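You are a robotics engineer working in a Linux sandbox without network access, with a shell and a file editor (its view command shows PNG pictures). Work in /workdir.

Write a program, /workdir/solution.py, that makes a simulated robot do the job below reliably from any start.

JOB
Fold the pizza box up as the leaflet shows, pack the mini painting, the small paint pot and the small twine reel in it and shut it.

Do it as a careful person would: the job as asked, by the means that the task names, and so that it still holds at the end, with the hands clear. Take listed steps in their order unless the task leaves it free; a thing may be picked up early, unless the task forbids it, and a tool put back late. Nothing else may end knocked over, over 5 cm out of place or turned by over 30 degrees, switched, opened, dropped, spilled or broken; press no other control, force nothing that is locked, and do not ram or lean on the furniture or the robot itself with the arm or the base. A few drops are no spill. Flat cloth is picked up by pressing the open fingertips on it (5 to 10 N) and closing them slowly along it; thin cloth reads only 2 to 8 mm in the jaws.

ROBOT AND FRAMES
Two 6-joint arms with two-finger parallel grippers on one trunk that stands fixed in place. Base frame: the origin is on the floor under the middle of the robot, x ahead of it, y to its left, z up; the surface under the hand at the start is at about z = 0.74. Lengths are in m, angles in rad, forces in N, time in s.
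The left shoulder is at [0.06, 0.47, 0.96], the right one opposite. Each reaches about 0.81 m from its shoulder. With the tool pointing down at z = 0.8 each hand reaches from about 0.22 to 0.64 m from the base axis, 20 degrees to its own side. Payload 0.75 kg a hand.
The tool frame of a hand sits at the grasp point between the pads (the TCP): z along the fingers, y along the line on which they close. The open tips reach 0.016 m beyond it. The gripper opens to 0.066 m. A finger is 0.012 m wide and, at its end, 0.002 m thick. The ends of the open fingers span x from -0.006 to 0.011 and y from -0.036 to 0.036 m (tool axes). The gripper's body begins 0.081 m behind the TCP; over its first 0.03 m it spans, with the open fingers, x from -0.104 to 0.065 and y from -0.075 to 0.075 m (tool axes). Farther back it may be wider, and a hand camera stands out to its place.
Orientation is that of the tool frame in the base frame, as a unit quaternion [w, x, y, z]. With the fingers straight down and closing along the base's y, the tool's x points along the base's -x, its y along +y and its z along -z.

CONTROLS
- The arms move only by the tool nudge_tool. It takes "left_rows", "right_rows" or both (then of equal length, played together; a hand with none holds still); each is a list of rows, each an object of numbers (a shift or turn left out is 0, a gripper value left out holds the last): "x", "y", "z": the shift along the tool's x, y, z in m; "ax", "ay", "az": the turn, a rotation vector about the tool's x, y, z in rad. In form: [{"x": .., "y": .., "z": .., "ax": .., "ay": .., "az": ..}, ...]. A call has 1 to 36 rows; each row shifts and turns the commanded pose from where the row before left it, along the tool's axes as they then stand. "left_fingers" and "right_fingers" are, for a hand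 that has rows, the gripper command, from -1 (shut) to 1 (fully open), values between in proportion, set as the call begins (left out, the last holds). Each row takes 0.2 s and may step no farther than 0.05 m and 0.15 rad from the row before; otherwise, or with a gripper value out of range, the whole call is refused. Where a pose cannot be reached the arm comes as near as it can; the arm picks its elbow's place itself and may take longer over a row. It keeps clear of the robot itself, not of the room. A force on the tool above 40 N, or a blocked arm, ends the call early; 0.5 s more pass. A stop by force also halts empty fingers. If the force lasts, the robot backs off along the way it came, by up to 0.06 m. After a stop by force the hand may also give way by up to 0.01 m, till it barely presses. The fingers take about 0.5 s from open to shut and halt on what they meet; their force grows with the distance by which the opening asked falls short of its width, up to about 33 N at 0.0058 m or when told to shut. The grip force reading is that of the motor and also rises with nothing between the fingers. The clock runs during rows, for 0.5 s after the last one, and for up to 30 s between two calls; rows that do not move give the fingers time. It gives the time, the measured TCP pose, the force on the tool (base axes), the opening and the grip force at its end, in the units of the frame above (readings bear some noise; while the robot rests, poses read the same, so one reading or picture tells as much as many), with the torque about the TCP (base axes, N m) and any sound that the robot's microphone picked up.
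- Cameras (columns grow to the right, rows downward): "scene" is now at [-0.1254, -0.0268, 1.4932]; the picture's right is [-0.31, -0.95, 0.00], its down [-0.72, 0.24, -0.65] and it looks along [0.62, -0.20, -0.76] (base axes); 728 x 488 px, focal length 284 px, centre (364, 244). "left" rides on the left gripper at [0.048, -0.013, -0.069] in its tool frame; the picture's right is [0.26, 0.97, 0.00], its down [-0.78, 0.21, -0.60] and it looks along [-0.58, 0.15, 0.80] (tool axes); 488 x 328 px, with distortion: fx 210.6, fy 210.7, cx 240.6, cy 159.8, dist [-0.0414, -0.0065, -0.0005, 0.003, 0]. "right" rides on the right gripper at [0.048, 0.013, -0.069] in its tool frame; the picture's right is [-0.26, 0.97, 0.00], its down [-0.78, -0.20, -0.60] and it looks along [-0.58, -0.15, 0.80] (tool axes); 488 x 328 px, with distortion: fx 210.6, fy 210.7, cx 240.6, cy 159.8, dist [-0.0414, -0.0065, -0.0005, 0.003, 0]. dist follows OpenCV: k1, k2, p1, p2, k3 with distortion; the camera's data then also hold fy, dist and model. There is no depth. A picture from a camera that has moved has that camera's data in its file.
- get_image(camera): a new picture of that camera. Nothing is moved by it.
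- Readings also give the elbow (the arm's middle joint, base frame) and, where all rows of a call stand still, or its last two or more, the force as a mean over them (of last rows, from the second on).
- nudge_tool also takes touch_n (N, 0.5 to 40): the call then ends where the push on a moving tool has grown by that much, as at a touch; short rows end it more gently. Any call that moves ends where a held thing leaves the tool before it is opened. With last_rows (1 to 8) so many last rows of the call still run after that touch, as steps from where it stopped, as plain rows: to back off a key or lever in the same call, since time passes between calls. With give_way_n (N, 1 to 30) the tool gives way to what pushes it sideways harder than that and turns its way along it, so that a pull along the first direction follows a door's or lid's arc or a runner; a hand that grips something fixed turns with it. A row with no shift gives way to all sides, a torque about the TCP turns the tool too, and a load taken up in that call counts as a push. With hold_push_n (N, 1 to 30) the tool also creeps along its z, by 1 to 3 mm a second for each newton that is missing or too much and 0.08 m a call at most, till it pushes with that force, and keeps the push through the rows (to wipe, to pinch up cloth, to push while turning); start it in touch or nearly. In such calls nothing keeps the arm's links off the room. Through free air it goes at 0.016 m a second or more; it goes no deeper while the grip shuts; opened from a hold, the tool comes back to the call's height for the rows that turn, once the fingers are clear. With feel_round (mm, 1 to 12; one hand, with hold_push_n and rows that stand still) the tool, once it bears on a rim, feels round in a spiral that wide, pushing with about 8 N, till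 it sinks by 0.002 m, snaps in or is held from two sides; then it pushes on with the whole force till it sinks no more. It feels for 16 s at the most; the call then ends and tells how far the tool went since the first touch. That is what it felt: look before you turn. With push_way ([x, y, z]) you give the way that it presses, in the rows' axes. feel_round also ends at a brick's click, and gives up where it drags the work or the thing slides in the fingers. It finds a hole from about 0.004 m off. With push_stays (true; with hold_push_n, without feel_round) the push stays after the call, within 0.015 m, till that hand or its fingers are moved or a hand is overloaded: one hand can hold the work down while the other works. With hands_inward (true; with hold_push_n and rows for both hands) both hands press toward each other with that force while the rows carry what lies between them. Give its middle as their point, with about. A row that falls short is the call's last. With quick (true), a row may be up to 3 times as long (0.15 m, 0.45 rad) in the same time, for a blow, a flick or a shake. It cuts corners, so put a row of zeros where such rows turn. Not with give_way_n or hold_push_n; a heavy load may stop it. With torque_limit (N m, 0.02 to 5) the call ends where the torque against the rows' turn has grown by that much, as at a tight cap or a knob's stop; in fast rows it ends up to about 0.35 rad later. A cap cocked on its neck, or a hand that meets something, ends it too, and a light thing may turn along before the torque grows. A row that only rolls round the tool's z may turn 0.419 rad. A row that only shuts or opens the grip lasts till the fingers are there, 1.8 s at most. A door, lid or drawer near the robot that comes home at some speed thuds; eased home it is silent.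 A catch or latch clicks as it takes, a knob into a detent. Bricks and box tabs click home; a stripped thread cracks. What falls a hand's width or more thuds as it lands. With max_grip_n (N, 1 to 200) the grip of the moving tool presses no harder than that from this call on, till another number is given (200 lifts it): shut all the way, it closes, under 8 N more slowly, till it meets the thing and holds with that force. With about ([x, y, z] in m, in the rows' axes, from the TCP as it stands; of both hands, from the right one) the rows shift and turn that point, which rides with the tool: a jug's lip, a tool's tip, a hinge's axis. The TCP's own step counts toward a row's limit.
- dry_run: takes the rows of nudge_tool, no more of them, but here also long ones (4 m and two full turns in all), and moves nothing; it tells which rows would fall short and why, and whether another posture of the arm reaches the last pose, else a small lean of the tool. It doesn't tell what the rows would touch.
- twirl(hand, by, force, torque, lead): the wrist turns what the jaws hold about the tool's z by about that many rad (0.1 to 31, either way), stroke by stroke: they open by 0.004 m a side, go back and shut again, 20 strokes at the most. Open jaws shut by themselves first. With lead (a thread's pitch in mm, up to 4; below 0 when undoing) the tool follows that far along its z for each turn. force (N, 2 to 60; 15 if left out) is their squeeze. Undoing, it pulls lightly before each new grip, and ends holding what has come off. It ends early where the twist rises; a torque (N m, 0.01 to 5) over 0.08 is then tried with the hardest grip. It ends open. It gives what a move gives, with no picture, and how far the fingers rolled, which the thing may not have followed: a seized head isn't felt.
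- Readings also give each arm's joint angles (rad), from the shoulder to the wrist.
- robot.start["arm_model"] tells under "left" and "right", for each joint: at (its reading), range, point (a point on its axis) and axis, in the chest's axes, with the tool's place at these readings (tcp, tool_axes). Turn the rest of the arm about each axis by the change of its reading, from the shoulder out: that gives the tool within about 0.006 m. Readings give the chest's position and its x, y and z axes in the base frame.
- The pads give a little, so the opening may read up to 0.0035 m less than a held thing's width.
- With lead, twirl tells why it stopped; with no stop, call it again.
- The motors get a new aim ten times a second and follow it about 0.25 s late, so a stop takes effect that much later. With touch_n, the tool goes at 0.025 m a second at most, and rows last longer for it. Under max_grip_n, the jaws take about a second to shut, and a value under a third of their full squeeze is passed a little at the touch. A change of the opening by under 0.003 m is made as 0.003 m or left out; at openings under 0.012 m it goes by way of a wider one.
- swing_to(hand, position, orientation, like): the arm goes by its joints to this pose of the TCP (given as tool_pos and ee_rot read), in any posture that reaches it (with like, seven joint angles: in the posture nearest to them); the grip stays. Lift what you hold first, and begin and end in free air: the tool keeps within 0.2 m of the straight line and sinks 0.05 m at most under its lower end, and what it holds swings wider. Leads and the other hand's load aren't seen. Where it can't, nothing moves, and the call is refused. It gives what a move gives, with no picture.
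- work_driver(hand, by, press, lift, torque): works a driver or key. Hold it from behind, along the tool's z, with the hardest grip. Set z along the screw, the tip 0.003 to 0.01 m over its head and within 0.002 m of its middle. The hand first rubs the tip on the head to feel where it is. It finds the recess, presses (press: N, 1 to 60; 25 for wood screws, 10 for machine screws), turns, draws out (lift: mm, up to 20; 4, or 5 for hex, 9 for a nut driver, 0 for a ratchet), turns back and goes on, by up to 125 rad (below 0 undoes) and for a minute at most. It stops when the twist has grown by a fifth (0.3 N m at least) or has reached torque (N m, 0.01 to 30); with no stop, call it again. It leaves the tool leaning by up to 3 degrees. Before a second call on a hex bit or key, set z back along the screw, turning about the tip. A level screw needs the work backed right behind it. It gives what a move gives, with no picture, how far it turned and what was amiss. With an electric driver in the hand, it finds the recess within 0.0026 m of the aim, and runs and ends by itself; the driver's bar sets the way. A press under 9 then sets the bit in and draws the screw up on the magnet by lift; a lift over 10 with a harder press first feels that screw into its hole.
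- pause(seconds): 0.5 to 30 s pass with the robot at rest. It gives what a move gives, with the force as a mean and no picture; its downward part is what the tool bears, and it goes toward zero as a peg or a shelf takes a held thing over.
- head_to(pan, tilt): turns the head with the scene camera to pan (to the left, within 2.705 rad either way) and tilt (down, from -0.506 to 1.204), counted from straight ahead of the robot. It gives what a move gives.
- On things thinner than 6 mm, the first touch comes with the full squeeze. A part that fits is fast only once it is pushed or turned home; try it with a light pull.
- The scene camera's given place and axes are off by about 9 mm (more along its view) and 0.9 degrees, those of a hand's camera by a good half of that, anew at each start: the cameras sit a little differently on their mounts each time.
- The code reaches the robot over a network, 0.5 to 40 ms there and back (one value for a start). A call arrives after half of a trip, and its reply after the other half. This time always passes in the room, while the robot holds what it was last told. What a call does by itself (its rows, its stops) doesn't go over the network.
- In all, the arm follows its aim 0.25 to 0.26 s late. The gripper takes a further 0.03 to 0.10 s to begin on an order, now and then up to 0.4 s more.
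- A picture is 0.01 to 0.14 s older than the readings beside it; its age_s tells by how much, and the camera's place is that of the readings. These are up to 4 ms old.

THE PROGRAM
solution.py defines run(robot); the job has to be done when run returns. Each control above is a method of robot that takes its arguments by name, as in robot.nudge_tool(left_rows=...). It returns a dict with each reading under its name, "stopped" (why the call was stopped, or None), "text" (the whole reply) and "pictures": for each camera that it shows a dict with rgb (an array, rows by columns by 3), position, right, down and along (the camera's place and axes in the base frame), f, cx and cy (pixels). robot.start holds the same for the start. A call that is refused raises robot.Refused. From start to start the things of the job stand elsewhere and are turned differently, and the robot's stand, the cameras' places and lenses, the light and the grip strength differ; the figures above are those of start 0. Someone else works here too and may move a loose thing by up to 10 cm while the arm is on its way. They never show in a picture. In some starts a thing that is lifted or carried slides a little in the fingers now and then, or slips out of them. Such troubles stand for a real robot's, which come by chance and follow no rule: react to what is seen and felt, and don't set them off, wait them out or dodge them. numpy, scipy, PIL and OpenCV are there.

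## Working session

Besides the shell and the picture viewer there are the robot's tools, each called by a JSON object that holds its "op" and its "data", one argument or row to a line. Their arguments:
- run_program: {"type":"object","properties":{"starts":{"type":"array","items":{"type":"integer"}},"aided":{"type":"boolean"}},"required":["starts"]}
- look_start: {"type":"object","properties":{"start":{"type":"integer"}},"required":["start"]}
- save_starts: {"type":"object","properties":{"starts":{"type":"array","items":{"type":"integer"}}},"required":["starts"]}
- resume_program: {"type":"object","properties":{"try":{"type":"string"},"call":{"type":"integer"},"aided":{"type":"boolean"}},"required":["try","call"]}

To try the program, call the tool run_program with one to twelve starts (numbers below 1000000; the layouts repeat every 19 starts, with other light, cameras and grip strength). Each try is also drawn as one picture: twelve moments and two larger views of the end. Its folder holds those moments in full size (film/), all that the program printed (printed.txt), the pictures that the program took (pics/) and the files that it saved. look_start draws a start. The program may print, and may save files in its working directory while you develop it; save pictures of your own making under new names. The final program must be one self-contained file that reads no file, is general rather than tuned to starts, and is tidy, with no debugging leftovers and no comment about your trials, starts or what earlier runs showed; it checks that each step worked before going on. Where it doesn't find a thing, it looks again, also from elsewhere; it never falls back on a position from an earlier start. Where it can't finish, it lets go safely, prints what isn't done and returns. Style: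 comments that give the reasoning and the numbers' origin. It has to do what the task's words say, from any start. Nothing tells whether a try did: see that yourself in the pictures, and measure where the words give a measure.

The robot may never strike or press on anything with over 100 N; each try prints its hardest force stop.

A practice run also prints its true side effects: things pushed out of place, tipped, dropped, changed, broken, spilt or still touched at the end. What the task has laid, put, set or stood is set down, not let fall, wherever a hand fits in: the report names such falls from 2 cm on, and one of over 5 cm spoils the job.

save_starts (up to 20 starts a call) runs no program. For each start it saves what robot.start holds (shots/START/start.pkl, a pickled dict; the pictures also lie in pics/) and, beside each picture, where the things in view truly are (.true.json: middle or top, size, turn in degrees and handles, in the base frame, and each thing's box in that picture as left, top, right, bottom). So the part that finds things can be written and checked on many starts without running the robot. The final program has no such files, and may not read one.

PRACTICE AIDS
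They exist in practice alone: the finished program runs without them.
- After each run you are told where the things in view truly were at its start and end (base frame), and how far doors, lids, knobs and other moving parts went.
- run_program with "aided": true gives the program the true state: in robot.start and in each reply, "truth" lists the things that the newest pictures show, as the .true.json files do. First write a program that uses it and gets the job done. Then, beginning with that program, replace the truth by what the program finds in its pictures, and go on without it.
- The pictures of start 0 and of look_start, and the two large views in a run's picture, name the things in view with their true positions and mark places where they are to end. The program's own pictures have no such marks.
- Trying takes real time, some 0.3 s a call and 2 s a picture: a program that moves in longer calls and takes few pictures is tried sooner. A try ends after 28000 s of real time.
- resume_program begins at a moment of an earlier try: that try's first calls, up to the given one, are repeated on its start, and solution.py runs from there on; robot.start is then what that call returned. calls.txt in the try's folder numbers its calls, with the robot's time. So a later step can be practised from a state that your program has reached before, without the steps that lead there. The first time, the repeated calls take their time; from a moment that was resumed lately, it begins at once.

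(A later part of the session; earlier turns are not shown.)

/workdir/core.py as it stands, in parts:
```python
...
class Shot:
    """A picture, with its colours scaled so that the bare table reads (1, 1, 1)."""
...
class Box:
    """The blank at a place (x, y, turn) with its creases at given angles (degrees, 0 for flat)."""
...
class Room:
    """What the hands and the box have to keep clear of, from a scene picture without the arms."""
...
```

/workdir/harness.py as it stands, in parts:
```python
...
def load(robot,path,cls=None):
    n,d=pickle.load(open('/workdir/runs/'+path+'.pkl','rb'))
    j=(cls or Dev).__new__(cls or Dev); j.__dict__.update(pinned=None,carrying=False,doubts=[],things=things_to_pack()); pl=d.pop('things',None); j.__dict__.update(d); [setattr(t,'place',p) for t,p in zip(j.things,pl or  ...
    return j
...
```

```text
truly, at the start (base frame, m): pizza box middle [0.298, -0.081, 0.741], turned -169.0 degrees; mini painting middle [0.3, 0.265, 0.752], turned 91.0 degrees; pizza box inside top [0.299, -0.083, 0.743], turned -169.0 degrees; small paint pot middle [0.39, 0.267, 0.754], turned 91.0 degrees; small twine reel middle [0.468, 0.269, 0.754], turned 91.0 degrees; pizza box front wall middle [0.276, 0.037, 0.741], turned to -0.0 degrees (shut 90.0, open 0.0); pizza box wall top middle [0.271, 0.064, 0.741], turned to -0.0 degrees (shut 90.0, open 0.0); pizza box inner wall middle [0.265, 0.091, 0.741], turned to 0.0 degrees (shut 90.0, open 0.0); pizza box right side middle [0.185, -0.103, 0.741], turned to 0.0 degrees (shut 90.0, open 0.0); pizza box left side middle [0.412, -0.06, 0.741], turned to 0.0 degrees (shut 90.0, open 0.0); pizza box left front ear middle [0.389, 0.061, 0.741], turned to -0.0 degrees (shut 90.0, open 0.0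); yellow t-shirt middle [0.465, 0.505, 0.762], its own corners (two of the hem, then the upper outer ends) [[0.516, 0.528, 0.743], [0.461, 0.499, 0.742], [0.433, 0.567, 0.741], [0.509, 0.39, 0.741]], the middle of its top edge [0.42, 0.47, 0.742], 22% lying open; kit tray middle [0.38, 0.267, 0.745], turned 91.0 degrees; pizza box back wall middle [0.321, -0.2, 0.741], turned to -0.0 degrees (shut 90.0, open 0.0); pizza box right back ear middle [0.208, -0.221, 0.741], turned to 0.0 degrees (shut 90.0, open 0.0); pizza box left back ear middle [0.435, -0.178, 0.741], turned to 0.0 degrees (shut 90.0, open 0.0)
truly, at the end (base frame, m): pizza box middle [0.329, -0.05, 0.741], turned 171.0 degrees; mini painting middle [0.293, -0.077, 0.751], turned 169.0 degrees; pizza box inside top [0.329, -0.051, 0.743], turned 171.0 degrees; small paint pot middle [0.362, -0.083, 0.753], turned 8.0 degrees; small twine reel middle [0.344, -0.012, 0.753], turned -23.0 degrees; yellow t-shirt middle [0.465, 0.505, 0.762], its own corners (two of the hem, then the upper outer ends) [[0.516, 0.528, 0.743], [0.461, 0.499, 0.742], [0.433, 0.567, 0.741], [0.509, 0.39, 0.741]], the middle of its top edge [0.42, 0.47, 0.742], 22% lying open; kit tray middle [0.38, 0.267, 0.745], turned 91.0 degrees
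truly, parts that move: pizza box front wall turns from 90 (shut) to 0 (open) degrees: -0 at the start, -0 to 90.8 on the way, 89.5 at the end; pizza box wall top turns from 90 (shut) to 0 (open) degrees: -0 at the start, -0.2 to 97.4 on the way, 80.2 at the end; pizza box inner wall turns from 90 (shut) to 0 (open) degrees: 0 at the start, 0 to 109.3 on the way, 98.8 at the end; pizza box right side turns from 90 (shut) to 0 (open) degrees: 0 at the start, 0 to 144.8 on the way, 89.6 at the end; pizza box left side turns from 90 (shut) to 0 (open) degrees: 0 at the start, 0 to 151.3 on the way, 89.8 at the end; pizza box left front ear turns from 90 (shut) to 0 (open) degrees: -0 at the start, -37.6 to 167.5 on the way, 89.6 at the end; pizza box back wall turns from 90 (shut) to 0 (open) degrees: -0 at the start, -0.4 to 90.6 on the way, 87.5 at the end; pizza box right back ear turns from 90 (shut) to 0 (open) degrees: 0 at the start, -23.5 to 172 on the way, 89.7 at the end
Done after 96 s: finding the blank
Done after 234 s: the far side wall
Done after 425 s: the near side wall
Done after 469 s: the near back ear
Done after 527 s: the far back ear
Done after 587 s: the far front ear
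Done after 646 s: the near front ear
Done after 695 s: the front wall
Done after 761 s: the inner wall
Done after 926 s: the far wing
Done after 1052 s: the near wing
Done after 1119 s: the flap
Done after 1212 s: the back wall
Done after 1335 s: the packing
Done after 1398 s: shutting the lid
The box is folded, packed and shut.

start 1536: the program ran to its end; ended at 1314 s after 924 calls; force stops 1, the hardest at 40 N; side effects: none; picture: runs/174_start1536/film.png
truly, at the start (base frame, m): pizza box middle [0.347, -0.064, 0.741], turned -171.0 degrees; mini painting middle [0.573, 0.232, 0.752], turned -118.0 degrees; pizza box inside top [0.348, -0.066, 0.743], turned -171.0 degrees; small paint pot middle [0.494, 0.275, 0.754], turned -118.0 degrees; small twine reel middle [0.426, 0.312, 0.754], turned -118.0 degrees; pizza box right side middle [0.233, -0.081, 0.741], turned to 0.0 degrees (shut 90.0, open 0.0); kit tray middle [0.503, 0.27, 0.745], turned -118.0 degrees; pizza box front wall middle [0.329, 0.056, 0.741], turned to -0.0 degrees (shut 90.0, open 0.0); pizza box right front ear middle [0.215, 0.04, 0.741], turned to -0.0 degrees (shut 90.0, open 0.0); pizza box wall top middle [0.325, 0.083, 0.741], turned to -0.0 degrees (shut 90.0, open 0.0); pizza box right back ear middle [0.251, -0.2, 0.741], turned to 0.0 degrees (shut 90.0, open 0.0); pizza box back wall middle [0.365, -0.183, 0.741], turned to -0.0 degrees (shut 90.0, open 0.0); pizza box inner wall middle [0.321, 0.109, 0.741], turned to 0.0 degrees (shut 90.0, open 0.0); pizza box left side middle [0.462, -0.047, 0.741], turned to 0.0 degrees (shut 90.0, open 0.0); pizza box left front ear middle [0.443, 0.074, 0.741], turned to -0.0 degrees (shut 90.0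, open 0.0); yellow t-shirt middle [0.515, 0.505, 0.762], its own corners (two of the hem, then the upper outer ends) [[0.566, 0.528, 0.743], [0.511, 0.499, 0.742], [0.483, 0.567, 0.741], [0.559, 0.39, 0.741]], the middle of its top edge [0.47, 0.47, 0.742], 22% lying open
truly, at the end (base frame, m): pizza box middle [0.335, -0.036, 0.741], turned 170.0 degrees; mini painting middle [0.299, -0.06, 0.751], turned 170.0 degrees; pizza box inside top [0.334, -0.037, 0.743], turned 170.0 degrees; small paint pot middle [0.367, -0.063, 0.753], turned 129.0 degrees; small twine reel middle [0.35, 0.011, 0.753], turned 7.0 degrees; yellow t-shirt middle [0.515, 0.505, 0.762], its own corners (two of the hem, then the upper outer ends) [[0.566, 0.528, 0.743], [0.511, 0.499, 0.742], [0.483, 0.567, 0.741], [0.559, 0.39, 0.741]], the middle of its top edge [0.47, 0.47, 0.742], 22% lying open; kit tray middle [0.503, 0.27, 0.745], turned -118.0 degrees
truly, parts that move: pizza box right side turns from 90 (shut) to 0 (open) degrees: 0 at the start, 0 to 150.9 on the way, 89.5 at the end; pizza box front wall turns from 90 (shut) to 0 (open) degrees: -0 at the start, -0.4 to 90.6 on the way, 89.5 at the end; pizza box right front ear turns from 90 (shut) to 0 (open) degrees: -0 at the start, -34.8 to 166.2 on the way, 89.6 at the end; pizza box wall top turns from 90 (shut) to 0 (open) degrees: -0 at the start, -0.2 to 97.1 on the way, 82.3 at the end; pizza box right back ear turns from 90 (shut) to 0 (open) degrees: 0 at the start, -35.2 to 172 on the way, 91 at the end; pizza box back wall turns from 90 (shut) to 0 (open) degrees: -0 at the start, -0.5 to 90.6 on the way, 89.3 at the end; pizza box inner wall turns from 90 (shut) to 0 (open) degrees: 0 at the start, 0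 to 109.7 on the way, 96.8 at the end; pizza box left side turns from 90 (shut) to 0 (open) degrees: 0 at the start, 0 to 149 on the way, 89.5 at the end
Done after 99 s: finding the blank
Done after 254 s: the far side wall
Done after 400 s: the near side wall
Done after 458 s: the near back ear
Done after 492 s: the far back ear
Done after 551 s: the far front ear
Done after 607 s: the near front ear
Done after 656 s: the front wall
Done after 721 s: the inner wall
Done after 836 s: the far wing
Done after 972 s: the near wing
Done after 1044 s: the flap
Done after 1143 s: the back wall
Done after 1251 s: the packing
Done after 1314 s: shutting the lid
The box is folded, packed and shut.

start 1537: the program ran to its end; ended at 1286 s after 903 calls; force stops 3, the hardest at 40 N; side effects: none; picture: runs/174_start1537/film.png
truly, at the start (base frame, m): pizza box middle [0.311, -0.056, 0.741], turned 167.0 degrees; mini painting middle [0.482, 0.256, 0.752], turned -97.0 degrees; pizza box inside top [0.311, -0.058, 0.743], turned 167.0 degrees; small paint pot middle [0.393, 0.267, 0.754], turned -97.0 degrees; small twine reel middle [0.315, 0.277, 0.754], turned -97.0 degrees; pizza box right side middle [0.198, -0.031, 0.741], turned to 0.0 degrees (shut 90.0, open 0.0); pizza box front wall middle [0.338, 0.061, 0.741], turned to -0.0 degrees (shut 90.0, open 0.0); pizza box wall top middle [0.344, 0.088, 0.741], turned to -0.0 degrees (shut 90.0, open 0.0); pizza box right front ear middle [0.225, 0.088, 0.741], turned to -0.0 degrees (shut 90.0, open 0.0); yellow t-shirt middle [0.515, 0.505, 0.762], its own corners (two of the hem, then the upper outer ends) [[0.566, 0.528, 0.743], [0.511, 0.499, 0.742], [0.483, 0.567, 0.741],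 [0.559, 0.39, 0.741]], the middle of its top edge [0.47, 0.47, 0.742], 22% lying open; pizza box inner wall middle [0.349, 0.114, 0.741], turned to 0.0 degrees (shut 90.0, open 0.0); pizza box left side middle [0.424, -0.082, 0.741], turned to 0.0 degrees (shut 90.0, open 0.0); pizza box back wall middle [0.284, -0.174, 0.741], turned to -0.0 degrees (shut 90.0, open 0.0); pizza box left front ear middle [0.451, 0.038, 0.741], turned to -0.0 degrees (shut 90.0, open 0.0); pizza box right back ear middle [0.172, -0.148, 0.741], turned to 0.0 degrees (shut 90.0, open 0.0); kit tray middle [0.403, 0.266, 0.745], turned -97.0 degrees
truly, at the end (base frame, m): pizza box middle [0.332, -0.036, 0.741], turned 170.0 degrees; mini painting middle [0.294, -0.067, 0.751], turned 168.0 degrees; pizza box inside top [0.331, -0.038, 0.743], turned 170.0 degrees; small paint pot middle [0.362, -0.063, 0.753], turned 15.0 degrees; small twine reel middle [0.347, 0.006, 0.753], turned 13.0 degrees; yellow t-shirt middle [0.515, 0.505, 0.762], its own corners (two of the hem, then the upper outer ends) [[0.566, 0.528, 0.743], [0.511, 0.499, 0.742], [0.483, 0.567, 0.741], [0.559, 0.39, 0.741]], the middle of its top edge [0.47, 0.47, 0.742], 22% lying open; kit tray middle [0.403, 0.266, 0.745], turned -97.0 degrees
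truly, parts that move: pizza box right side turns from 90 (shut) to 0 (open) degrees: 0 at the start, 0 to 159.5 on the way, 90.5 at the end; pizza box front wall turns from 90 (shut) to 0 (open) degrees: -0 at the start, -1.2 to 90.6 on the way, 89.5 at the end; pizza box wall top turns from 90 (shut) to 0 (open) degrees: -0 at the start, -0.2 to 97.5 on the way, 80.6 at the end; pizza box right front ear turns from 90 (shut) to 0 (open) degrees: -0 at the start, -68.3 to 166.6 on the way, 89.6 at the end; pizza box inner wall turns from 90 (shut) to 0 (open) degrees: 0 at the start, 0 to 109.4 on the way, 98.5 at the end; pizza box left side turns from 90 (shut) to 0 (open) degrees: 0 at the start, 0 to 149.2 on the way, 89.6 at the end; pizza box back wall turns from 90 (shut) to 0 (open) degrees: -0 at the start, -0.5 to 90.6 on the way, 88.1 at the end; pizza box left front ear turns from 90 (shut) to 0 (open) degrees: -0 at the start, -29.7 to 164.1 on the way, 89.6 at the end
Done after 84 s: finding the blank
Done after 203 s: the far side wall
Done after 364 s: the near side wall
Done after 423 s: the near back ear
Done after 459 s: the far back ear
Done after 520 s: the far front ear
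Done after 587 s: the near front ear
Done after 616 s: the front wall
Done after 682 s: the inner wall
Done after 796 s: the far wing
Done after 939 s: the near wing
Done after 1011 s: the flap
Done after 1111 s: the back wall
Done after 1222 s: the packing
Done after 1286 s: shutting the lid
The box is folded, packed and shut.

start 1539: the program ran to its end; ended at 1307 s after 952 calls; force stops 6, the hardest at 40 N; side effects: none; picture: runs/174_start1539/film.png
truly, at the start (base frame, m): pizza box middle [0.372, -0.217, 0.741], turned -175.0 degrees; mini painting middle [0.451, 0.087, 0.752], turned -99.0 degrees; pizza box inside top [0.373, -0.219, 0.743], turned -175.0 degrees; small paint pot middle [0.362, 0.102, 0.754], turned -99.0 degrees; small twine reel middle [0.285, 0.115, 0.754], turned -99.0 degrees; kit tray middle [0.372, 0.1, 0.745], turned -99.0 degrees; pizza box inner wall middle [0.356, -0.043, 0.741], turned to 0.0 degrees (shut 90.0, open 0.0); pizza box wall top middle [0.359, -0.07, 0.741], turned to -0.0 degrees (shut 90.0, open 0.0); pizza box right side middle [0.257, -0.228, 0.741], turned to 0.0 degrees (shut 90.0, open 0.0); pizza box front wall middle [0.361, -0.097, 0.741], turned to -0.0 degrees (shut 90.0, open 0.0); pizza box back wall middle [0.384, -0.338, 0.741], turned to -0.0 degrees (shut 90.0, open 0.0); pizza box left side middle [0.488, -0.207, 0.741], turned to 0.0 degrees (shut 90.0, open 0.0); pizza box right back ear middle [0.269, -0.348, 0.741], turned to 0.0 degrees (shut 90.0, open 0.0); pizza box right front ear middle [0.246, -0.106, 0.741], turned to -0.0 degrees (shut 90.0, open 0.0); pizza box left front ear middle [0.476, -0.085, 0.741], turned to -0.0 degrees (shut 90.0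, open 0.0); pizza box left back ear middle [0.499, -0.326, 0.741], turned to 0.0 degrees (shut 90.0, open 0.0)
truly, at the end (base frame, m): pizza box middle [0.31, -0.188, 0.741], turned 178.0 degrees; mini painting middle [0.276, -0.218, 0.751], turned 178.0 degrees; pizza box inside top [0.309, -0.19, 0.743], turned 178.0 degrees; small paint pot middle [0.343, -0.214, 0.753], turned -119.0 degrees; small twine reel middle [0.317, -0.143, 0.753], turned 95.0 degrees; pizza box back wall middle [0.306, -0.286, 0.766], turned to 87.8 degrees (shut 90.0, open 0.0); pizza box right back ear middle [0.242, -0.279, 0.766], turned to 89.8 degrees (shut 90.0, open 0.0); pizza box left back ear middle [0.371, -0.284, 0.766], turned to 90.0 degrees (shut 90.0, open 0.0); yellow t-shirt middle [0.515, 0.355, 0.762], its own corners (two of the hem, then the upper outer ends) [[0.565, 0.379, 0.743], [0.511, 0.35, 0.742], [0.482, 0.417, 0.741], [0.559, 0.24, 0.741]], the middle of its top edge [0.47, 0.32, 0.742], 22% lying open; pizza box lid middle [0.309, -0.195, 0.786], turned to 94.3 degrees (shut 90.0, open 0.0); pizza box right lid wing middle [0.222, -0.189, 0.767], turned to 89.6 degrees (shut 90.0, open 0.0)
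truly, parts that move: pizza box inner wall turns from 90 (shut) to 0 (open) degrees: 0 at the start, -0.1 to 109.3 on the way, 96.7 at the end; pizza box wall top turns from 90 (shut) to 0 (open) degrees: -0 at the start, -0.2 to 97.8 on the way, 82.5 at the end; pizza box right side turns from 90 (shut) to 0 (open) degrees: 0 at the start, 0 to 146.4 on the way, 89.6 at the end; pizza box front wall turns from 90 (shut) to 0 (open) degrees: -0 at the start, -0.8 to 91 on the way, 89.5 at the end; pizza box back wall turns from 90 (shut) to 0 (open) degrees: -0 at the start, -0.3 to 90.5 on the way, 87.8 at the end; pizza box left side turns from 90 (shut) to 0 (open) degrees: 0 at the start, 0 to 147.4 on the way, 89.6 at the end; pizza box right back ear turns from 90 (shut) to 0 (open) degrees: 0 at the start, -27.9 to 172 on the way, 89.8 at the end; pizza box right front ear turns from 90 (shut) to 0 (open) degrees: -0 at the start, -27.9 to 166.5 on the way, 89.6 at the end
Done after 78 s: finding the blank
Done after 177 s: the far side wall
Done after 333 s: the near side wall
Done after 375 s: the near back ear
Done after 408 s: the far back ear
Done after 468 s: the far front ear
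Done after 524 s: the near front ear
Done after 573 s: the front wall
Done after 646 s: the inner wall
Done after 760 s: the far wing
Done after 934 s: the near wing
Done after 994 s: the flap
Done after 1077 s: the back wall
Done after 1222 s: the packing
Done after 1307 s: shutting the lid
The box is folded, packed and shut.

start 1540: the program ran to its end; ended at 1264 s after 903 calls; force stops 3, the hardest at 42 N; side effects: none; picture: runs/174_start1540/film.png
truly, at the start (base frame, m): pizza box middle [0.348, -0.054, 0.741], turned 145.0 degrees; mini painting middle [0.514, 0.237, 0.752], turned -102.0 degrees; pizza box inside top [0.347, -0.056, 0.743], turned 145.0 degrees; small paint pot middle [0.426, 0.255, 0.754], turned -102.0 degrees; small twine reel middle [0.35, 0.271, 0.754], turned -102.0 degrees; pizza box right side middle [0.254, 0.013, 0.741], turned to 0.0 degrees (shut 90.0, open 0.0); pizza box right back ear middle [0.185, -0.086, 0.741], turned to 0.0 degrees (shut 90.0, open 0.0); pizza box back wall middle [0.279, -0.153, 0.741], turned to -0.0 degrees (shut 90.0, open 0.0); pizza box right front ear middle [0.325, 0.112, 0.741], turned to -0.0 degrees (shut 90.0, open 0.0); pizza box front wall middle [0.418, 0.044, 0.741], turned to -0.0 degrees (shut 90.0, open 0.0); pizza box wall top middle [0.434, 0.067, 0.741], turned to -0.0 degrees (shut 90.0, open 0.0); pizza box left side middle [0.443, -0.121, 0.741], turned to 0.0 degrees (shut 90.0, open 0.0); pizza box inner wall middle [0.45, 0.089, 0.741], turned to 0.0 degrees (shut 90.0, open 0.0); pizza box left back ear middle [0.373, -0.219, 0.741], turned to 0.0 degrees (shut 90.0, open 0.0); kit tray middle [0.436, 0.253, 0.745], turned -102.0 degrees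; pizza box left front ear middle [0.513, -0.021, 0.741], turned to -0.0 degrees (shut 90.0, open 0.0)
truly, at the end (base frame, m): pizza box middle [0.331, -0.06, 0.741], turned 171.0 degrees; mini painting middle [0.296, -0.091, 0.751], turned 168.0 degrees; pizza box inside top [0.33, -0.062, 0.743], turned 171.0 degrees; small paint pot middle [0.363, -0.093, 0.753], turned 24.0 degrees; small twine reel middle [0.345, -0.017, 0.753], turned 24.0 degrees; yellow t-shirt middle [0.515, 0.505, 0.762], its own corners (two of the hem, then the upper outer ends) [[0.566, 0.528, 0.743], [0.511, 0.499, 0.742], [0.483, 0.567, 0.741], [0.559, 0.39, 0.741]], the middle of its top edge [0.47, 0.47, 0.742], 22% lying open; kit tray middle [0.436, 0.253, 0.745], turned -102.0 degrees
truly, parts that move: pizza box right side turns from 90 (shut) to 0 (open) degrees: 0 at the start, 0 to 148.1 on the way, 89.5 at the end; pizza box right back ear turns from 90 (shut) to 0 (open) degrees: 0 at the start, -31.4 to 172 on the way, 91.8 at the end; pizza box back wall turns from 90 (shut) to 0 (open) degrees: -0 at the start, -0.5 to 90.6 on the way, 89.1 at the end; pizza box right front ear turns from 90 (shut) to 0 (open) degrees: -0 at the start, -31.5 to 166.3 on the way, 89.6 at the end; pizza box front wall turns from 90 (shut) to 0 (open) degrees: -0 at the start, -0.2 to 91.8 on the way, 89.5 at the end; pizza box wall top turns from 90 (shut) to 0 (open) degrees: -0 at the start, -0.2 to 97.3 on the way, 79.1 at the end; pizza box left side turns from 90 (shut) to 0 (open) degrees: 0 at the start, 0 to 150.7 on the way, 89.5 at the end; pizza box inner wall turns from 90 (shut) to 0 (open) degrees: 0 at the start, -0.1 to 108.9 on the way, 99.9 at the end
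Done after 90 s: finding the blank
Done after 212 s: the far side wall
Done after 348 s: the near side wall
Done after 407 s: the near back ear
Done after 442 s: the far back ear
Done after 503 s: the far front ear
Done after 568 s: the near front ear
Done after 596 s: the front wall
Done after 656 s: the inner wall
Done after 768 s: the far wing
Done after 910 s: the near wing
Done after 992 s: the flap
Done after 1092 s: the back wall
Done after 1200 s: the packing
Done after 1264 s: shutting the lid
The box is folded, packed and shut.

start 1541: the program ran to its end; ended at 1245 s after 875 calls; force stops 3, the hardest at 44 N; side effects: none; picture: runs/174_start1541/film.png
truly, at the start (base frame, m): pizza box middle [0.33, -0.053, 0.741], turned 157.0 degrees; mini painting middle [0.394, 0.238, 0.752], turned 107.0 degrees; pizza box inside top [0.33, -0.054, 0.743], turned 157.0 degrees; small paint pot middle [0.48, 0.264, 0.754], turned 107.0 degrees; small twine reel middle [0.555, 0.286, 0.754], turned 107.0 degrees; pizza box right side middle [0.223, -0.008, 0.741], turned to 0.0 degrees (shut 90.0, open 0.0); pizza box back wall middle [0.284, -0.164, 0.741], turned to -0.0 degrees (shut 90.0, open 0.0); pizza box right back ear middle [0.178, -0.12, 0.741], turned to 0.0 degrees (shut 90.0, open 0.0); pizza box front wall middle [0.376, 0.059, 0.741], turned to -0.0 degrees (shut 90.0, open 0.0); pizza box left side middle [0.437, -0.097, 0.741], turned to 0.0 degrees (shut 90.0, open 0.0); pizza box right front ear middle [0.27, 0.105, 0.741], turned to -0.0 degrees (shut 90.0, open 0.0); pizza box wall top middle [0.387, 0.084, 0.741], turned to -0.0 degrees (shut 90.0, open 0.0); pizza box left back ear middle [0.391, -0.208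, 0.741], turned to 0.0 degrees (shut 90.0, open 0.0); pizza box inner wall middle [0.397, 0.109, 0.741], turned to 0.0 degrees (shut 90.0, open 0.0); pizza box left front ear middle [0.484, 0.016, 0.741], turned to -0.0 degrees (shut 90.0, open 0.0); kit tray middle [0.471, 0.261, 0.745], turned 107.0 degrees
truly, at the end (base frame, m): pizza box middle [0.323, -0.077, 0.741], turned -177.0 degrees; mini painting middle [0.294, -0.109, 0.751], turned -177.0 degrees; pizza box inside top [0.323, -0.078, 0.743], turned -177.0 degrees; small paint pot middle [0.366, -0.101, 0.753], turned 50.0 degrees; small twine reel middle [0.328, -0.037, 0.753], turned 5.0 degrees; yellow t-shirt middle [0.515, 0.505, 0.762], its own corners (two of the hem, then the upper outer ends) [[0.565, 0.529, 0.743], [0.511, 0.5, 0.742], [0.482, 0.567, 0.741], [0.559, 0.39, 0.741]], the middle of its top edge [0.469, 0.47, 0.742], 22% lying open; kit tray middle [0.471, 0.261, 0.745], turned 107.0 degrees
truly, parts that move: pizza box right side turns from 90 (shut) to 0 (open) degrees: 0 at the start, 0 to 153.1 on the way, 89.6 at the end; pizza box back wall turns from 90 (shut) to 0 (open) degrees: -0 at the start, -0.4 to 90.6 on the way, 87.9 at the end; pizza box right back ear turns from 90 (shut) to 0 (open) degrees: 0 at the start, -49.4 to 172 on the way, 90.1 at the end; pizza box front wall turns from 90 (shut) to 0 (open) degrees: -0 at the start, -1.7 to 92.4 on the way, 89.5 at the end; pizza box left side turns from 90 (shut) to 0 (open) degrees: 0 at the start, 0 to 146.6 on the way, 89.6 at the end; pizza box right front ear turns from 90 (shut) to 0 (open) degrees: -0 at the start, -49.5 to 162.9 on the way, 89.6 at the end; pizza box wall top turns from 90 (shut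) to 0 (open) degrees: -0 at the start, -0.2 to 97.2 on the way, 82.1 at the end; pizza box left back ear turns from 90 (shut) to 0 (open) degrees: 0 at the start, -23.6 to 172 on the way, 90.2 at the end
Done after 97 s: finding the blank
Done after 192 s: the far side wall
Done after 321 s: the near side wall
Done after 376 s: the near back ear
Done after 411 s: the far back ear
Done after 470 s: the far front ear
Done after 528 s: the near front ear
Done after 578 s: the front wall
Done after 644 s: the inner wall
Done after 760 s: the far wing
Done after 877 s: the near wing
Done after 945 s: the flap
Done after 1038 s: the back wall
Done after 1156 s: the packing
Done after 1244 s: shutting the lid
The box is folded, packed and shut.

start 1542: the program ran to its end; ended at 1307 s after 926 calls; force stops 3, the hardest at 40 N; side effects: none; picture: runs/174_start1542/film.png
truly, at the start (base frame, m): pizza box middle [0.418, -0.153, 0.741], turned -171.0 degrees; mini painting middle [0.332, 0.159, 0.752], turned 97.0 degrees; pizza box inside top [0.418, -0.154, 0.743], turned -171.0 degrees; small paint pot middle [0.421, 0.169, 0.754], turned 97.0 degrees; small twine reel middle [0.499, 0.178, 0.754], turned 97.0 degrees; pizza box right front ear middle [0.285, -0.05, 0.741], turned to -0.0 degrees (shut 90.0, open 0.0); pizza box right side middle [0.304, -0.171, 0.741], turned to 0.0 degrees (shut 90.0, open 0.0); pizza box front wall middle [0.399, -0.033, 0.741], turned to -0.0 degrees (shut 90.0, open 0.0); pizza box wall top middle [0.395, -0.006, 0.741], turned to -0.0 degrees (shut 90.0, open 0.0); kit tray middle [0.411, 0.168, 0.745], turned 97.0 degrees; pizza box inner wall middle [0.391, 0.02, 0.741], turned to 0.0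 degrees (shut 90.0, open 0.0); pizza box left front ear middle [0.513, -0.014, 0.741], turned to -0.0 degrees (shut 90.0, open 0.0); pizza box right back ear middle [0.322, -0.289, 0.741], turned to 0.0 degrees (shut 90.0, open 0.0); pizza box left side middle [0.532, -0.135, 0.741], turned to 0.0 degrees (shut 90.0, open 0.0); pizza box back wall middle [0.437, -0.272, 0.741], turned to -0.0 degrees (shut 90.0, open 0.0); pizza box left back ear middle [0.551, -0.254, 0.741], turned to 0.0 degrees (shut 90.0, open 0.0)
truly, at the end (base frame, m): pizza box middle [0.349, -0.142, 0.741], turned 178.0 degrees; mini painting middle [0.32, -0.173, 0.751], turned 178.0 degrees; pizza box inside top [0.349, -0.144, 0.743], turned 178.0 degrees; small paint pot middle [0.381, -0.169, 0.753], turned 49.0 degrees; small twine reel middle [0.361, -0.099, 0.753], turned 63.0 degrees; yellow t-shirt middle [0.565, 0.405, 0.762], its own corners (two of the hem, then the upper outer ends) [[0.616, 0.428, 0.743], [0.561, 0.399, 0.742], [0.533, 0.467, 0.741], [0.609, 0.29, 0.741]], the middle of its top edge [0.52, 0.37, 0.742], 22% lying open; pizza box back wall middle [0.346, -0.24, 0.766], turned to 87.5 degrees (shut 90.0, open 0.0); pizza box right back ear middle [0.281, -0.233, 0.766], turned to 89.5 degrees (shut 90.0, open 0.0); pizza box left back ear middle [0.41, -0.238, 0.766], turned to 89.5 degrees (shut 90.0, open 0.0)
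truly, parts that move: pizza box right front ear turns from 90 (shut) to 0 (open) degrees: -0 at the start, -27.9 to 167.4 on the way, 89.6 at the end; pizza box right side turns from 90 (shut) to 0 (open) degrees: 0 at the start, 0 to 146.7 on the way, 89.6 at the end; pizza box front wall turns from 90 (shut) to 0 (open) degrees: -0 at the start, -0.6 to 91.3 on the way, 89.5 at the end; pizza box wall top turns from 90 (shut) to 0 (open) degrees: -0 at the start, -0.2 to 97.7 on the way, 83.4 at the end; pizza box inner wall turns from 90 (shut) to 0 (open) degrees: 0 at the start, 0 to 109.5 on the way, 97.1 at the end; pizza box left front ear turns from 90 (shut) to 0 (open) degrees: -0 at the start, -37.7 to 166.5 on the way, 89.6 at the end; pizza box right back ear turns from 90 (shut) to 0 (open) degrees: 0 at the start, -27.9 to 172 on the way, 89.5 at the end; pizza box left side turns from 90 (shut) to 0 (open) degrees: 0 at the start, 0 to 150.7 on the way, 89.6 at the end
Done after 78 s: finding the blank
Done after 236 s: the far side wall
Done after 394 s: the near side wall
Done after 453 s: the near back ear
Done after 488 s: the far back ear
Done after 549 s: the far front ear
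Done after 606 s: the near front ear
Done after 655 s: the front wall
Done after 719 s: the inner wall
Done after 837 s: the far wing
Done after 953 s: the near wing
Done after 1016 s: the flap
Done after 1110 s: the back wall
Done after 1221 s: the packing
Done after 1307 s: shutting the lid
The box is folded, packed and shut.

start 1543: the program ran to its end; ended at 1414 s after 1018 calls; force stops 7, the hardest at 42 N; side effects: none; picture: runs/174_start1543/film.png
truly, at the start (base frame, m): pizza box middle [0.349, -0.105, 0.741], turned -168.0 degrees; mini painting middle [0.441, 0.211, 0.752], turned -85.0 degrees; pizza box inside top [0.349, -0.107, 0.743], turned -168.0 degrees; small paint pot middle [0.351, 0.203, 0.754], turned -85.0 degrees; small twine reel middle [0.273, 0.196, 0.754], turned -85.0 degrees; kit tray middle [0.361, 0.204, 0.745], turned -85.0 degrees; yellow t-shirt middle [0.515, 0.455, 0.762], its own corners (two of the hem, then the upper outer ends) [[0.566, 0.478, 0.743], [0.511, 0.449, 0.742], [0.483, 0.517, 0.741], [0.559, 0.34, 0.741]], the middle of its top edge [0.47, 0.42, 0.742], 22% lying open; pizza box right side middle [0.236, -0.129, 0.741], turned to 0.0 degrees (shut 90.0, open 0.0); pizza box left front ear middle [0.437, 0.038, 0.741], turned to -0.0 degrees (shut 90.0, open 0.0); pizza box right front ear middle [0.211, -0.009, 0.741], turned to -0.0 degrees (shut 90.0, open 0.0); pizza box inner wall middle [0.314, 0.066, 0.741], turned to 0.0 degrees (shut 90.0, open 0.0); pizza box front wall middle [0.325, 0.013, 0.741], turned to -0.0 degrees (shut 90.0, open 0.0); pizza box wall top middle [0.319, 0.04, 0.741], turned to -0.0 degrees (shut 90.0, open 0.0); pizza box right back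 ear middle [0.26, -0.246, 0.741], turned to 0.0 degrees (shut 90.0, open 0.0); pizza box back wall middle [0.373, -0.223, 0.741], turned to -0.0 degrees (shut 90.0, open 0.0); pizza box left side middle [0.462, -0.082, 0.741], turned to 0.0 degrees (shut 90.0, open 0.0)
truly, at the end (base frame, m): pizza box middle [0.347, -0.118, 0.741], turned 177.0 degrees; mini painting middle [0.313, -0.153, 0.751], turned 177.0 degrees; pizza box inside top [0.347, -0.12, 0.743], turned 177.0 degrees; small paint pot middle [0.381, -0.142, 0.753], turned 18.0 degrees; small twine reel middle [0.355, -0.072, 0.753], turned 63.0 degrees; yellow t-shirt middle [0.515, 0.455, 0.762], its own corners (two of the hem, then the upper outer ends) [[0.566, 0.478, 0.743], [0.511, 0.449, 0.742], [0.483, 0.517, 0.741], [0.559, 0.34, 0.741]], the middle of its top edge [0.47, 0.42, 0.742], 22% lying open; kit tray middle [0.361, 0.204, 0.745], turned -85.0 degrees; pizza box back wall middle [0.342, -0.215, 0.766], turned to 88.4 degrees (shut 90.0, open 0.0); pizza box right back ear middle [0.278, -0.208, 0.766], turned to 90.9 degrees (shut 90.0, open 0.0); pizza box left back ear middle [0.407, -0.214, 0.766], turned to 90.8 degrees (shut 90.0, open 0.0)
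truly, parts that move: pizza box right side turns from 90 (shut) to 0 (open) degrees: 0 at the start, 0 to 145.4 on the way, 89.6 at the end; pizza box left front ear turns from 90 (shut) to 0 (open) degrees: -0 at the start, -18.2 to 167.9 on the way, 89.6 at the end; pizza box right front ear turns from 90 (shut) to 0 (open) degrees: -0 at the start, -25.4 to 165.6 on the way, 89.6 at the end; pizza box inner wall turns from 90 (shut) to 0 (open) degrees: 0 at the start, 0 to 109.4 on the way, 97 at the end; pizza box front wall turns from 90 (shut) to 0 (open) degrees: -0 at the start, -0 to 91.5 on the way, 89.5 at the end; pizza box wall top turns from 90 (shut) to 0 (open) degrees: -0 at the start, -0.2 to 97.3 on the way, 82 at the end; pizza box right back ear turns from 90 (shut) to 0 (open) degrees: 0 at the start, -25.3 to 172 on the way, 90.9 at the end; pizza box back wall turns from 90 (shut) to 0 (open) degrees: -0 at the start, -0.8 to 90.6 on the way, 88.4 at the end
Done after 88 s: finding the blank
Done after 205 s: the far side wall
Done after 411 s: the near side wall
Done after 470 s: the near back ear
Done after 506 s: the far back ear
Done after 566 s: the far front ear
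Done after 624 s: the near front ear
Done after 653 s: the front wall
Done after 722 s: the inner wall
Done after 860 s: the far wing
Done after 1018 s: the near wing
Done after 1107 s: the flap
Done after 1200 s: the back wall
Done after 1327 s: the packing
Done after 1414 s: shutting the lid
The box is folded, packed and shut.

start 1550: the program ran to its end; ended at 1299 s after 942 calls; force stops 6, the hardest at 43 N; side effects: none; picture: runs/174_start1550/film.png
truly, at the start (base frame, m): pizza box middle [0.383, -0.257, 0.741], turned -153.0 degrees; mini painting middle [0.508, 0.11, 0.752], turned -86.0 degrees; pizza box inside top [0.384, -0.258, 0.743], turned -153.0 degrees; small paint pot middle [0.418, 0.103, 0.754], turned -86.0 degrees; small twine reel middle [0.34, 0.097, 0.754], turned -86.0 degrees; pizza box front wall middle [0.329, -0.148, 0.741], turned to -0.0 degrees (shut 90.0, open 0.0); pizza box wall top middle [0.317, -0.124, 0.741], turned to -0.0 degrees (shut 90.0, open 0.0); pizza box right side middle [0.28, -0.308, 0.741], turned to 0.0 degrees (shut 90.0, open 0.0); pizza box inner wall middle [0.305, -0.1, 0.741], turned to 0.0 degrees (shut 90.0, open 0.0); pizza box right front ear middle [0.225, -0.199, 0.741], turned to -0.0 degrees (shut 90.0, open 0.0); pizza box left side middle [0.486, -0.205, 0.741], turned to 0.0 degrees (shut 90.0, open 0.0); pizza box left front ear middle [0.432, -0.095, 0.741], turned to -0.0 degrees (shut 90.0, open 0.0); pizza box back wall middle [0.437, -0.365, 0.741], turned to -0.0 degrees (shut 90.0, open 0.0); pizza box right back ear middle [0.333, -0.416, 0.741], turned to 0.0 degrees (shut 90.0, open 0.0); pizza box left back ear middle [0.54, -0.312, 0.741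], turned to 0.0 degrees (shut 90.0, open 0.0); kit tray middle [0.428, 0.104, 0.745], turned -86.0 degrees
truly, at the end (base frame, m): pizza box middle [0.314, -0.189, 0.741], turned -179.0 degrees; mini painting middle [0.282, -0.222, 0.751], turned -178.0 degrees; pizza box inside top [0.314, -0.191, 0.743], turned -179.0 degrees; small paint pot middle [0.352, -0.213, 0.753], turned 6.0 degrees; small twine reel middle [0.32, -0.144, 0.753], turned 96.0 degrees; pizza box right back ear middle [0.251, -0.284, 0.766], turned to 89.7 degrees (shut 90.0, open 0.0); pizza box back wall middle [0.316, -0.287, 0.766], turned to 87.5 degrees (shut 90.0, open 0.0); pizza box left back ear middle [0.38, -0.281, 0.766], turned to 89.5 degrees (shut 90.0, open 0.0); yellow t-shirt middle [0.565, 0.405, 0.762], its own corners (two of the hem, then the upper outer ends) [[0.616, 0.428, 0.743], [0.561, 0.399, 0.742], [0.533, 0.467, 0.741], [0.609, 0.29, 0.741]], the middle of its top edge [0.52, 0.37, 0.742], 22% lying open; pizza box lid middle [0.314, -0.196, 0.786], turned to 94.5 degrees (shut 90.0, open 0.0); pizza box right lid wing middle [0.227, -0.195, 0.767], turned to 91.6 degrees (shut 90.0, open 0.0); pizza box right side middle [0.222, -0.191, 0.766], turned to 89.6 degrees (shut 90.0, open 0.0)
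truly, parts that move: pizza box front wall turns from 90 (shut) to 0 (open) degrees: -0 at the start, -0.3 to 90.7 on the way, 89.5 at the end; pizza box wall top turns from 90 (shut) to 0 (open) degrees: -0 at the start, -0.2 to 97.3 on the way, 79.9 at the end; pizza box right side turns from 90 (shut) to 0 (open) degrees: 0 at the start, 0 to 145.1 on the way, 89.6 at the end; pizza box inner wall turns from 90 (shut) to 0 (open) degrees: 0 at the start, 0 to 109.9 on the way, 99.1 at the end; pizza box right front ear turns from 90 (shut) to 0 (open) degrees: -0 at the start, -19.7 to 166.9 on the way, 89.6 at the end; pizza box left side turns from 90 (shut) to 0 (open) degrees: 0 at the start, 0 to 150.4 on the way, 89.6 at the end; pizza box left front ear turns from 90 (shut) to 0 (open) degrees: -0 at the start, -36.2 to 165.4 on the way, 89.6 at the end; pizza box back wall turns from 90 (shut) to 0 (open) degrees: -0 at the start, -0.4 to 90.6 on the way, 87.5 at the end
Done after 74 s: finding the blank
Done after 209 s: the far side wall
Done after 360 s: the near side wall
Done after 420 s: the near back ear
Done after 455 s: the far back ear
Done after 493 s: the far front ear
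Done after 551 s: the near front ear
Done after 602 s: the front wall
Done after 669 s: the inner wall
Done after 784 s: the far wing
Done after 912 s: the near wing
Done after 991 s: the flap
Done after 1074 s: the back wall
Done after 1212 s: the packing
Done after 1299 s: shutting the lid
The box is folded, packed and shut.
```

```bash
cd /workdir; python3 ends.py 174; cat ends.py; python3 -c "
from PIL import Image; print(Image.open('tmp/ends.png').size)"; cmp solution.py runs/174_start1550/solution.py && echo same; grep -n -i "open(\|pickle\|truth\|debug\|start [0-9]\|trial" solution.py; sed -n 1,30p solution.py; grep -il "slip\|drop\|again" runs/174_start*/printed.txt
```

```text
import sys,glob,json,cv2,numpy as np
ims=[]
for d in sorted(glob.glob('runs/%s_start*'%sys.argv[1])):
    f=sorted(glob.glob(d+'/pics/*_scene.png'),key=lambda s:int(s.split('/')[-1].split('_')[0]))[-1]
    im=cv2.imread(f); c=json.load(open(f[:-4]+'.json'))
    # find the card
    b,g,r=[im[...,k].astype(float) for k in range(3)]
    m=((r-b)/(r+b+1)>0.1)&(g<0.9*r)&(r>60)
    m[:150]=0; m[:,:260]=0; m[:,560:]=0
    m=cv2.morphologyEx(m.astype(np.uint8),cv2.MORPH_OPEN,np.ones((9,9),np.uint8))
    n,l,st,ce=cv2.connectedComponentsWithStats(m); x,y=ce[1+np.argmax(st[1:,4])] if n>1 else (364,300)
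    s=0.36; M=np.array([[s,0,x-s*200],[0,s,y-s*150]])
    o=cv2.warpAffine(im,M,(400,300),flags=cv2.INTER_CUBIC|cv2.WARP_INVERSE_MAP)
    cv2.putText(o,d.split('start')[1],(4,18),0,0.6,(0,0,255),2); ims.append(o)
ims+=[ims[0]*0]*(-len(ims)%4)
cv2.imwrite('tmp/ends.png',np.vstack([np.hstack(ims[i:i+4]) for i in range(0,len(ims),4)]))
(1600, 900)
same
"""Folds a pizza box from its flat blank as the leaflet shows, packs three things in it and shuts it.

The blank is known as a set of hinged panels. Before any work the errors of the cameras and of the
joint readings are measured on it. Every fold is then made with poses in the box's own frame, the
panels' angles are measured on new pictures, and what fell short is done again."""

import collections
import contextlib
import itertools
import re

import cv2
import numpy as np
from scipy.ndimage import map_coordinates
from scipy.spatial.transform import Rotation

MM = 0.001
TABLE = 0.74                    # height of the table top (given)
CARD = 0.003                    # thickness of the card
HANDS = ("left", "right")
UP = np.array([0.0, 0.0, 1.0])


class Stuck(Exception):
    """A step could not be done; the message says which."""


class Stopped(Exception):
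    """A move ended early or could not be made."""
```

View /workdir/tmp/ends.png

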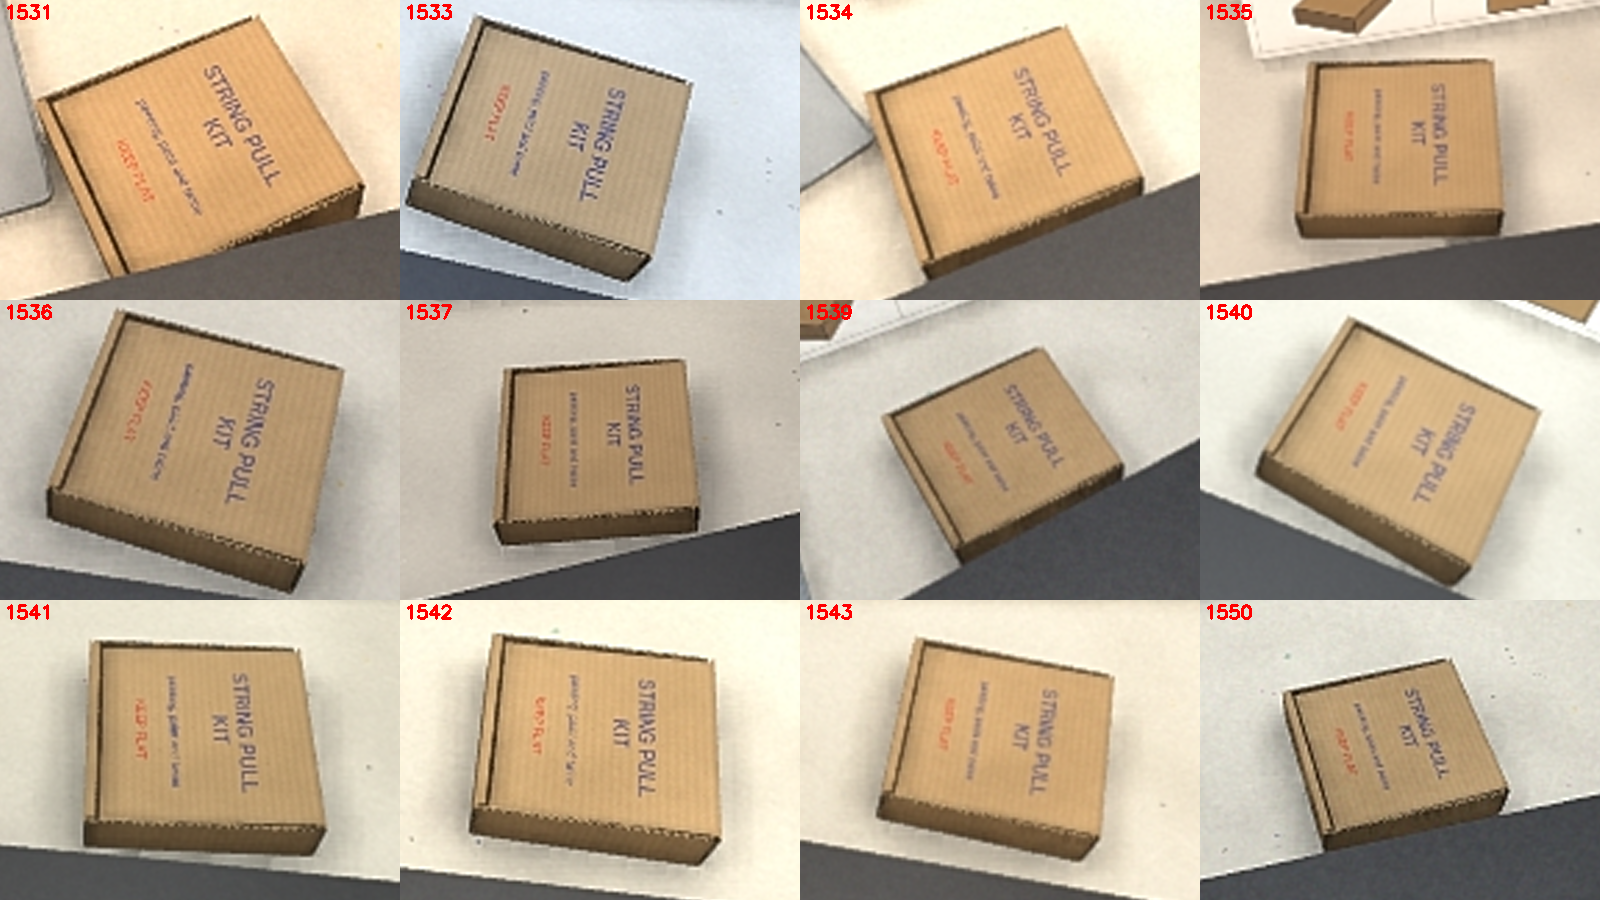

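```bash
cd /workdir; cat > t_tray2.py <<'E'
import json,glob,numpy as np
from PIL import Image
from core import *
def shot(f):
    j=json.load(open(f[:-4]+'.json')); j['rgb']=np.array(Image.open(f).convert('RGB')); return Shot('scene',j)
for d in sorted(glob.glob('runs/174_start*')):
    fs=sorted(glob.glob(d+'/pics/*_scene.png'),key=lambda s:int(s.split('/')[-1].split('_')[0]))
    t=[]
    for f in (fs[1],fs[-1]):
        s=shot(f); t.append(Room(s,s.given,Box([.35,-.1,0])).tray)
    print(d[-4:], None if t[0] is None or t[1] is None else (round(np.linalg.norm(t[1][:2]-t[0][:2])*1e3),'mm',round((np.degrees(t[1][2]-t[0][2])+90)%180-90),'deg'))
E
python3 t_tray2.py
```

```text
1531 (3, 'mm', 0, 'deg')
1533 (0, 'mm', 0, 'deg')
1534 None
1535 (0, 'mm', 0, 'deg')
1536 (3, 'mm', 0, 'deg')
1537 (0, 'mm', 0, 'deg')
1539 (0, 'mm', 0, 'deg')
1540 (0, 'mm', 0, 'deg')
1541 (0, 'mm', 0, 'deg')
1542 (7, 'mm', 2, 'deg')
1543 (0, 'mm', 0, 'deg')
1550 (0, 'mm', 0, 'deg')
```

View /workdir/runs/174_start1534/film.png

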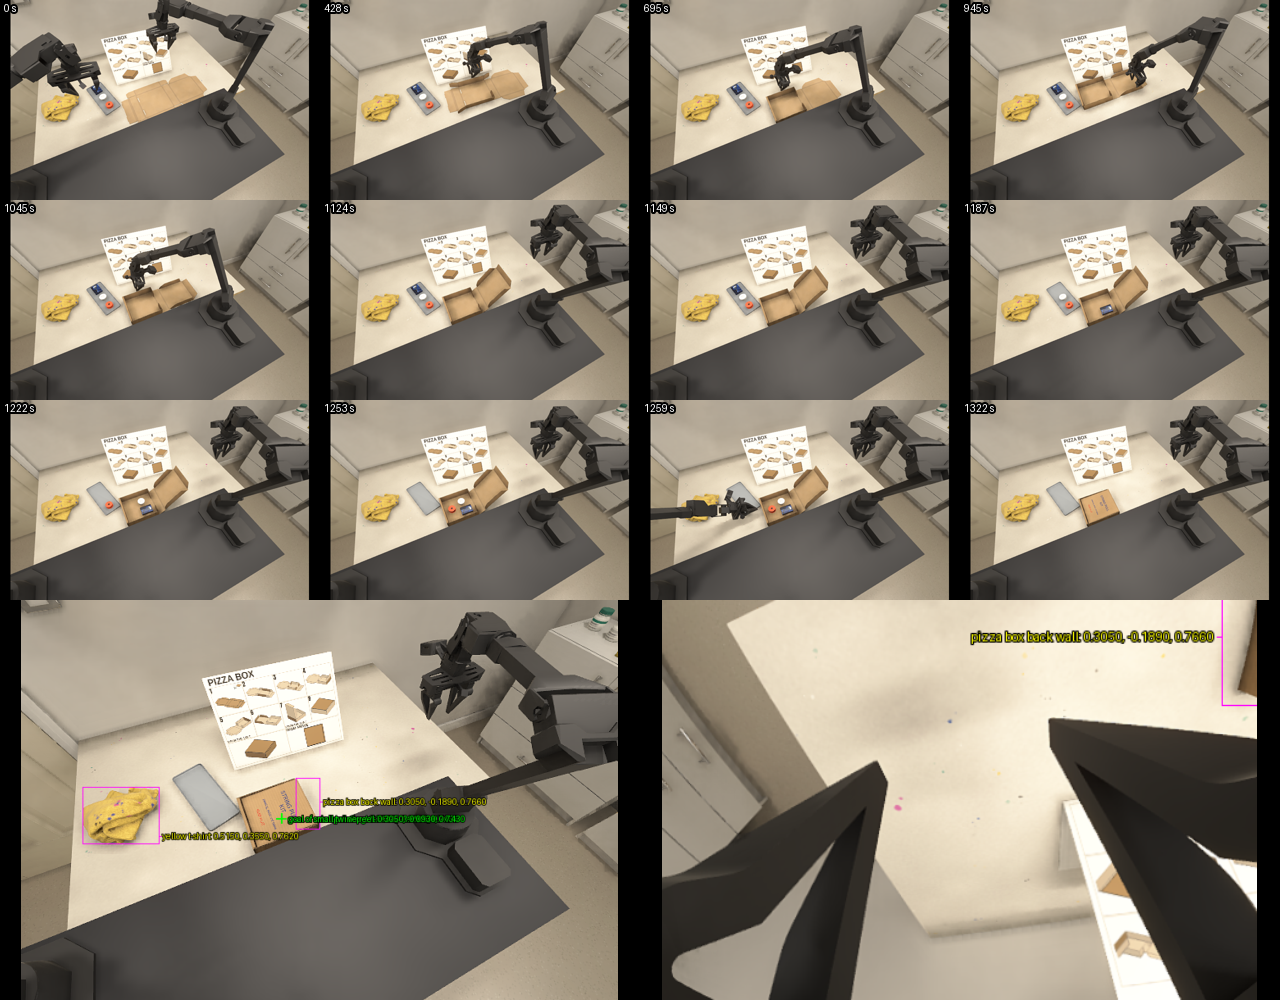

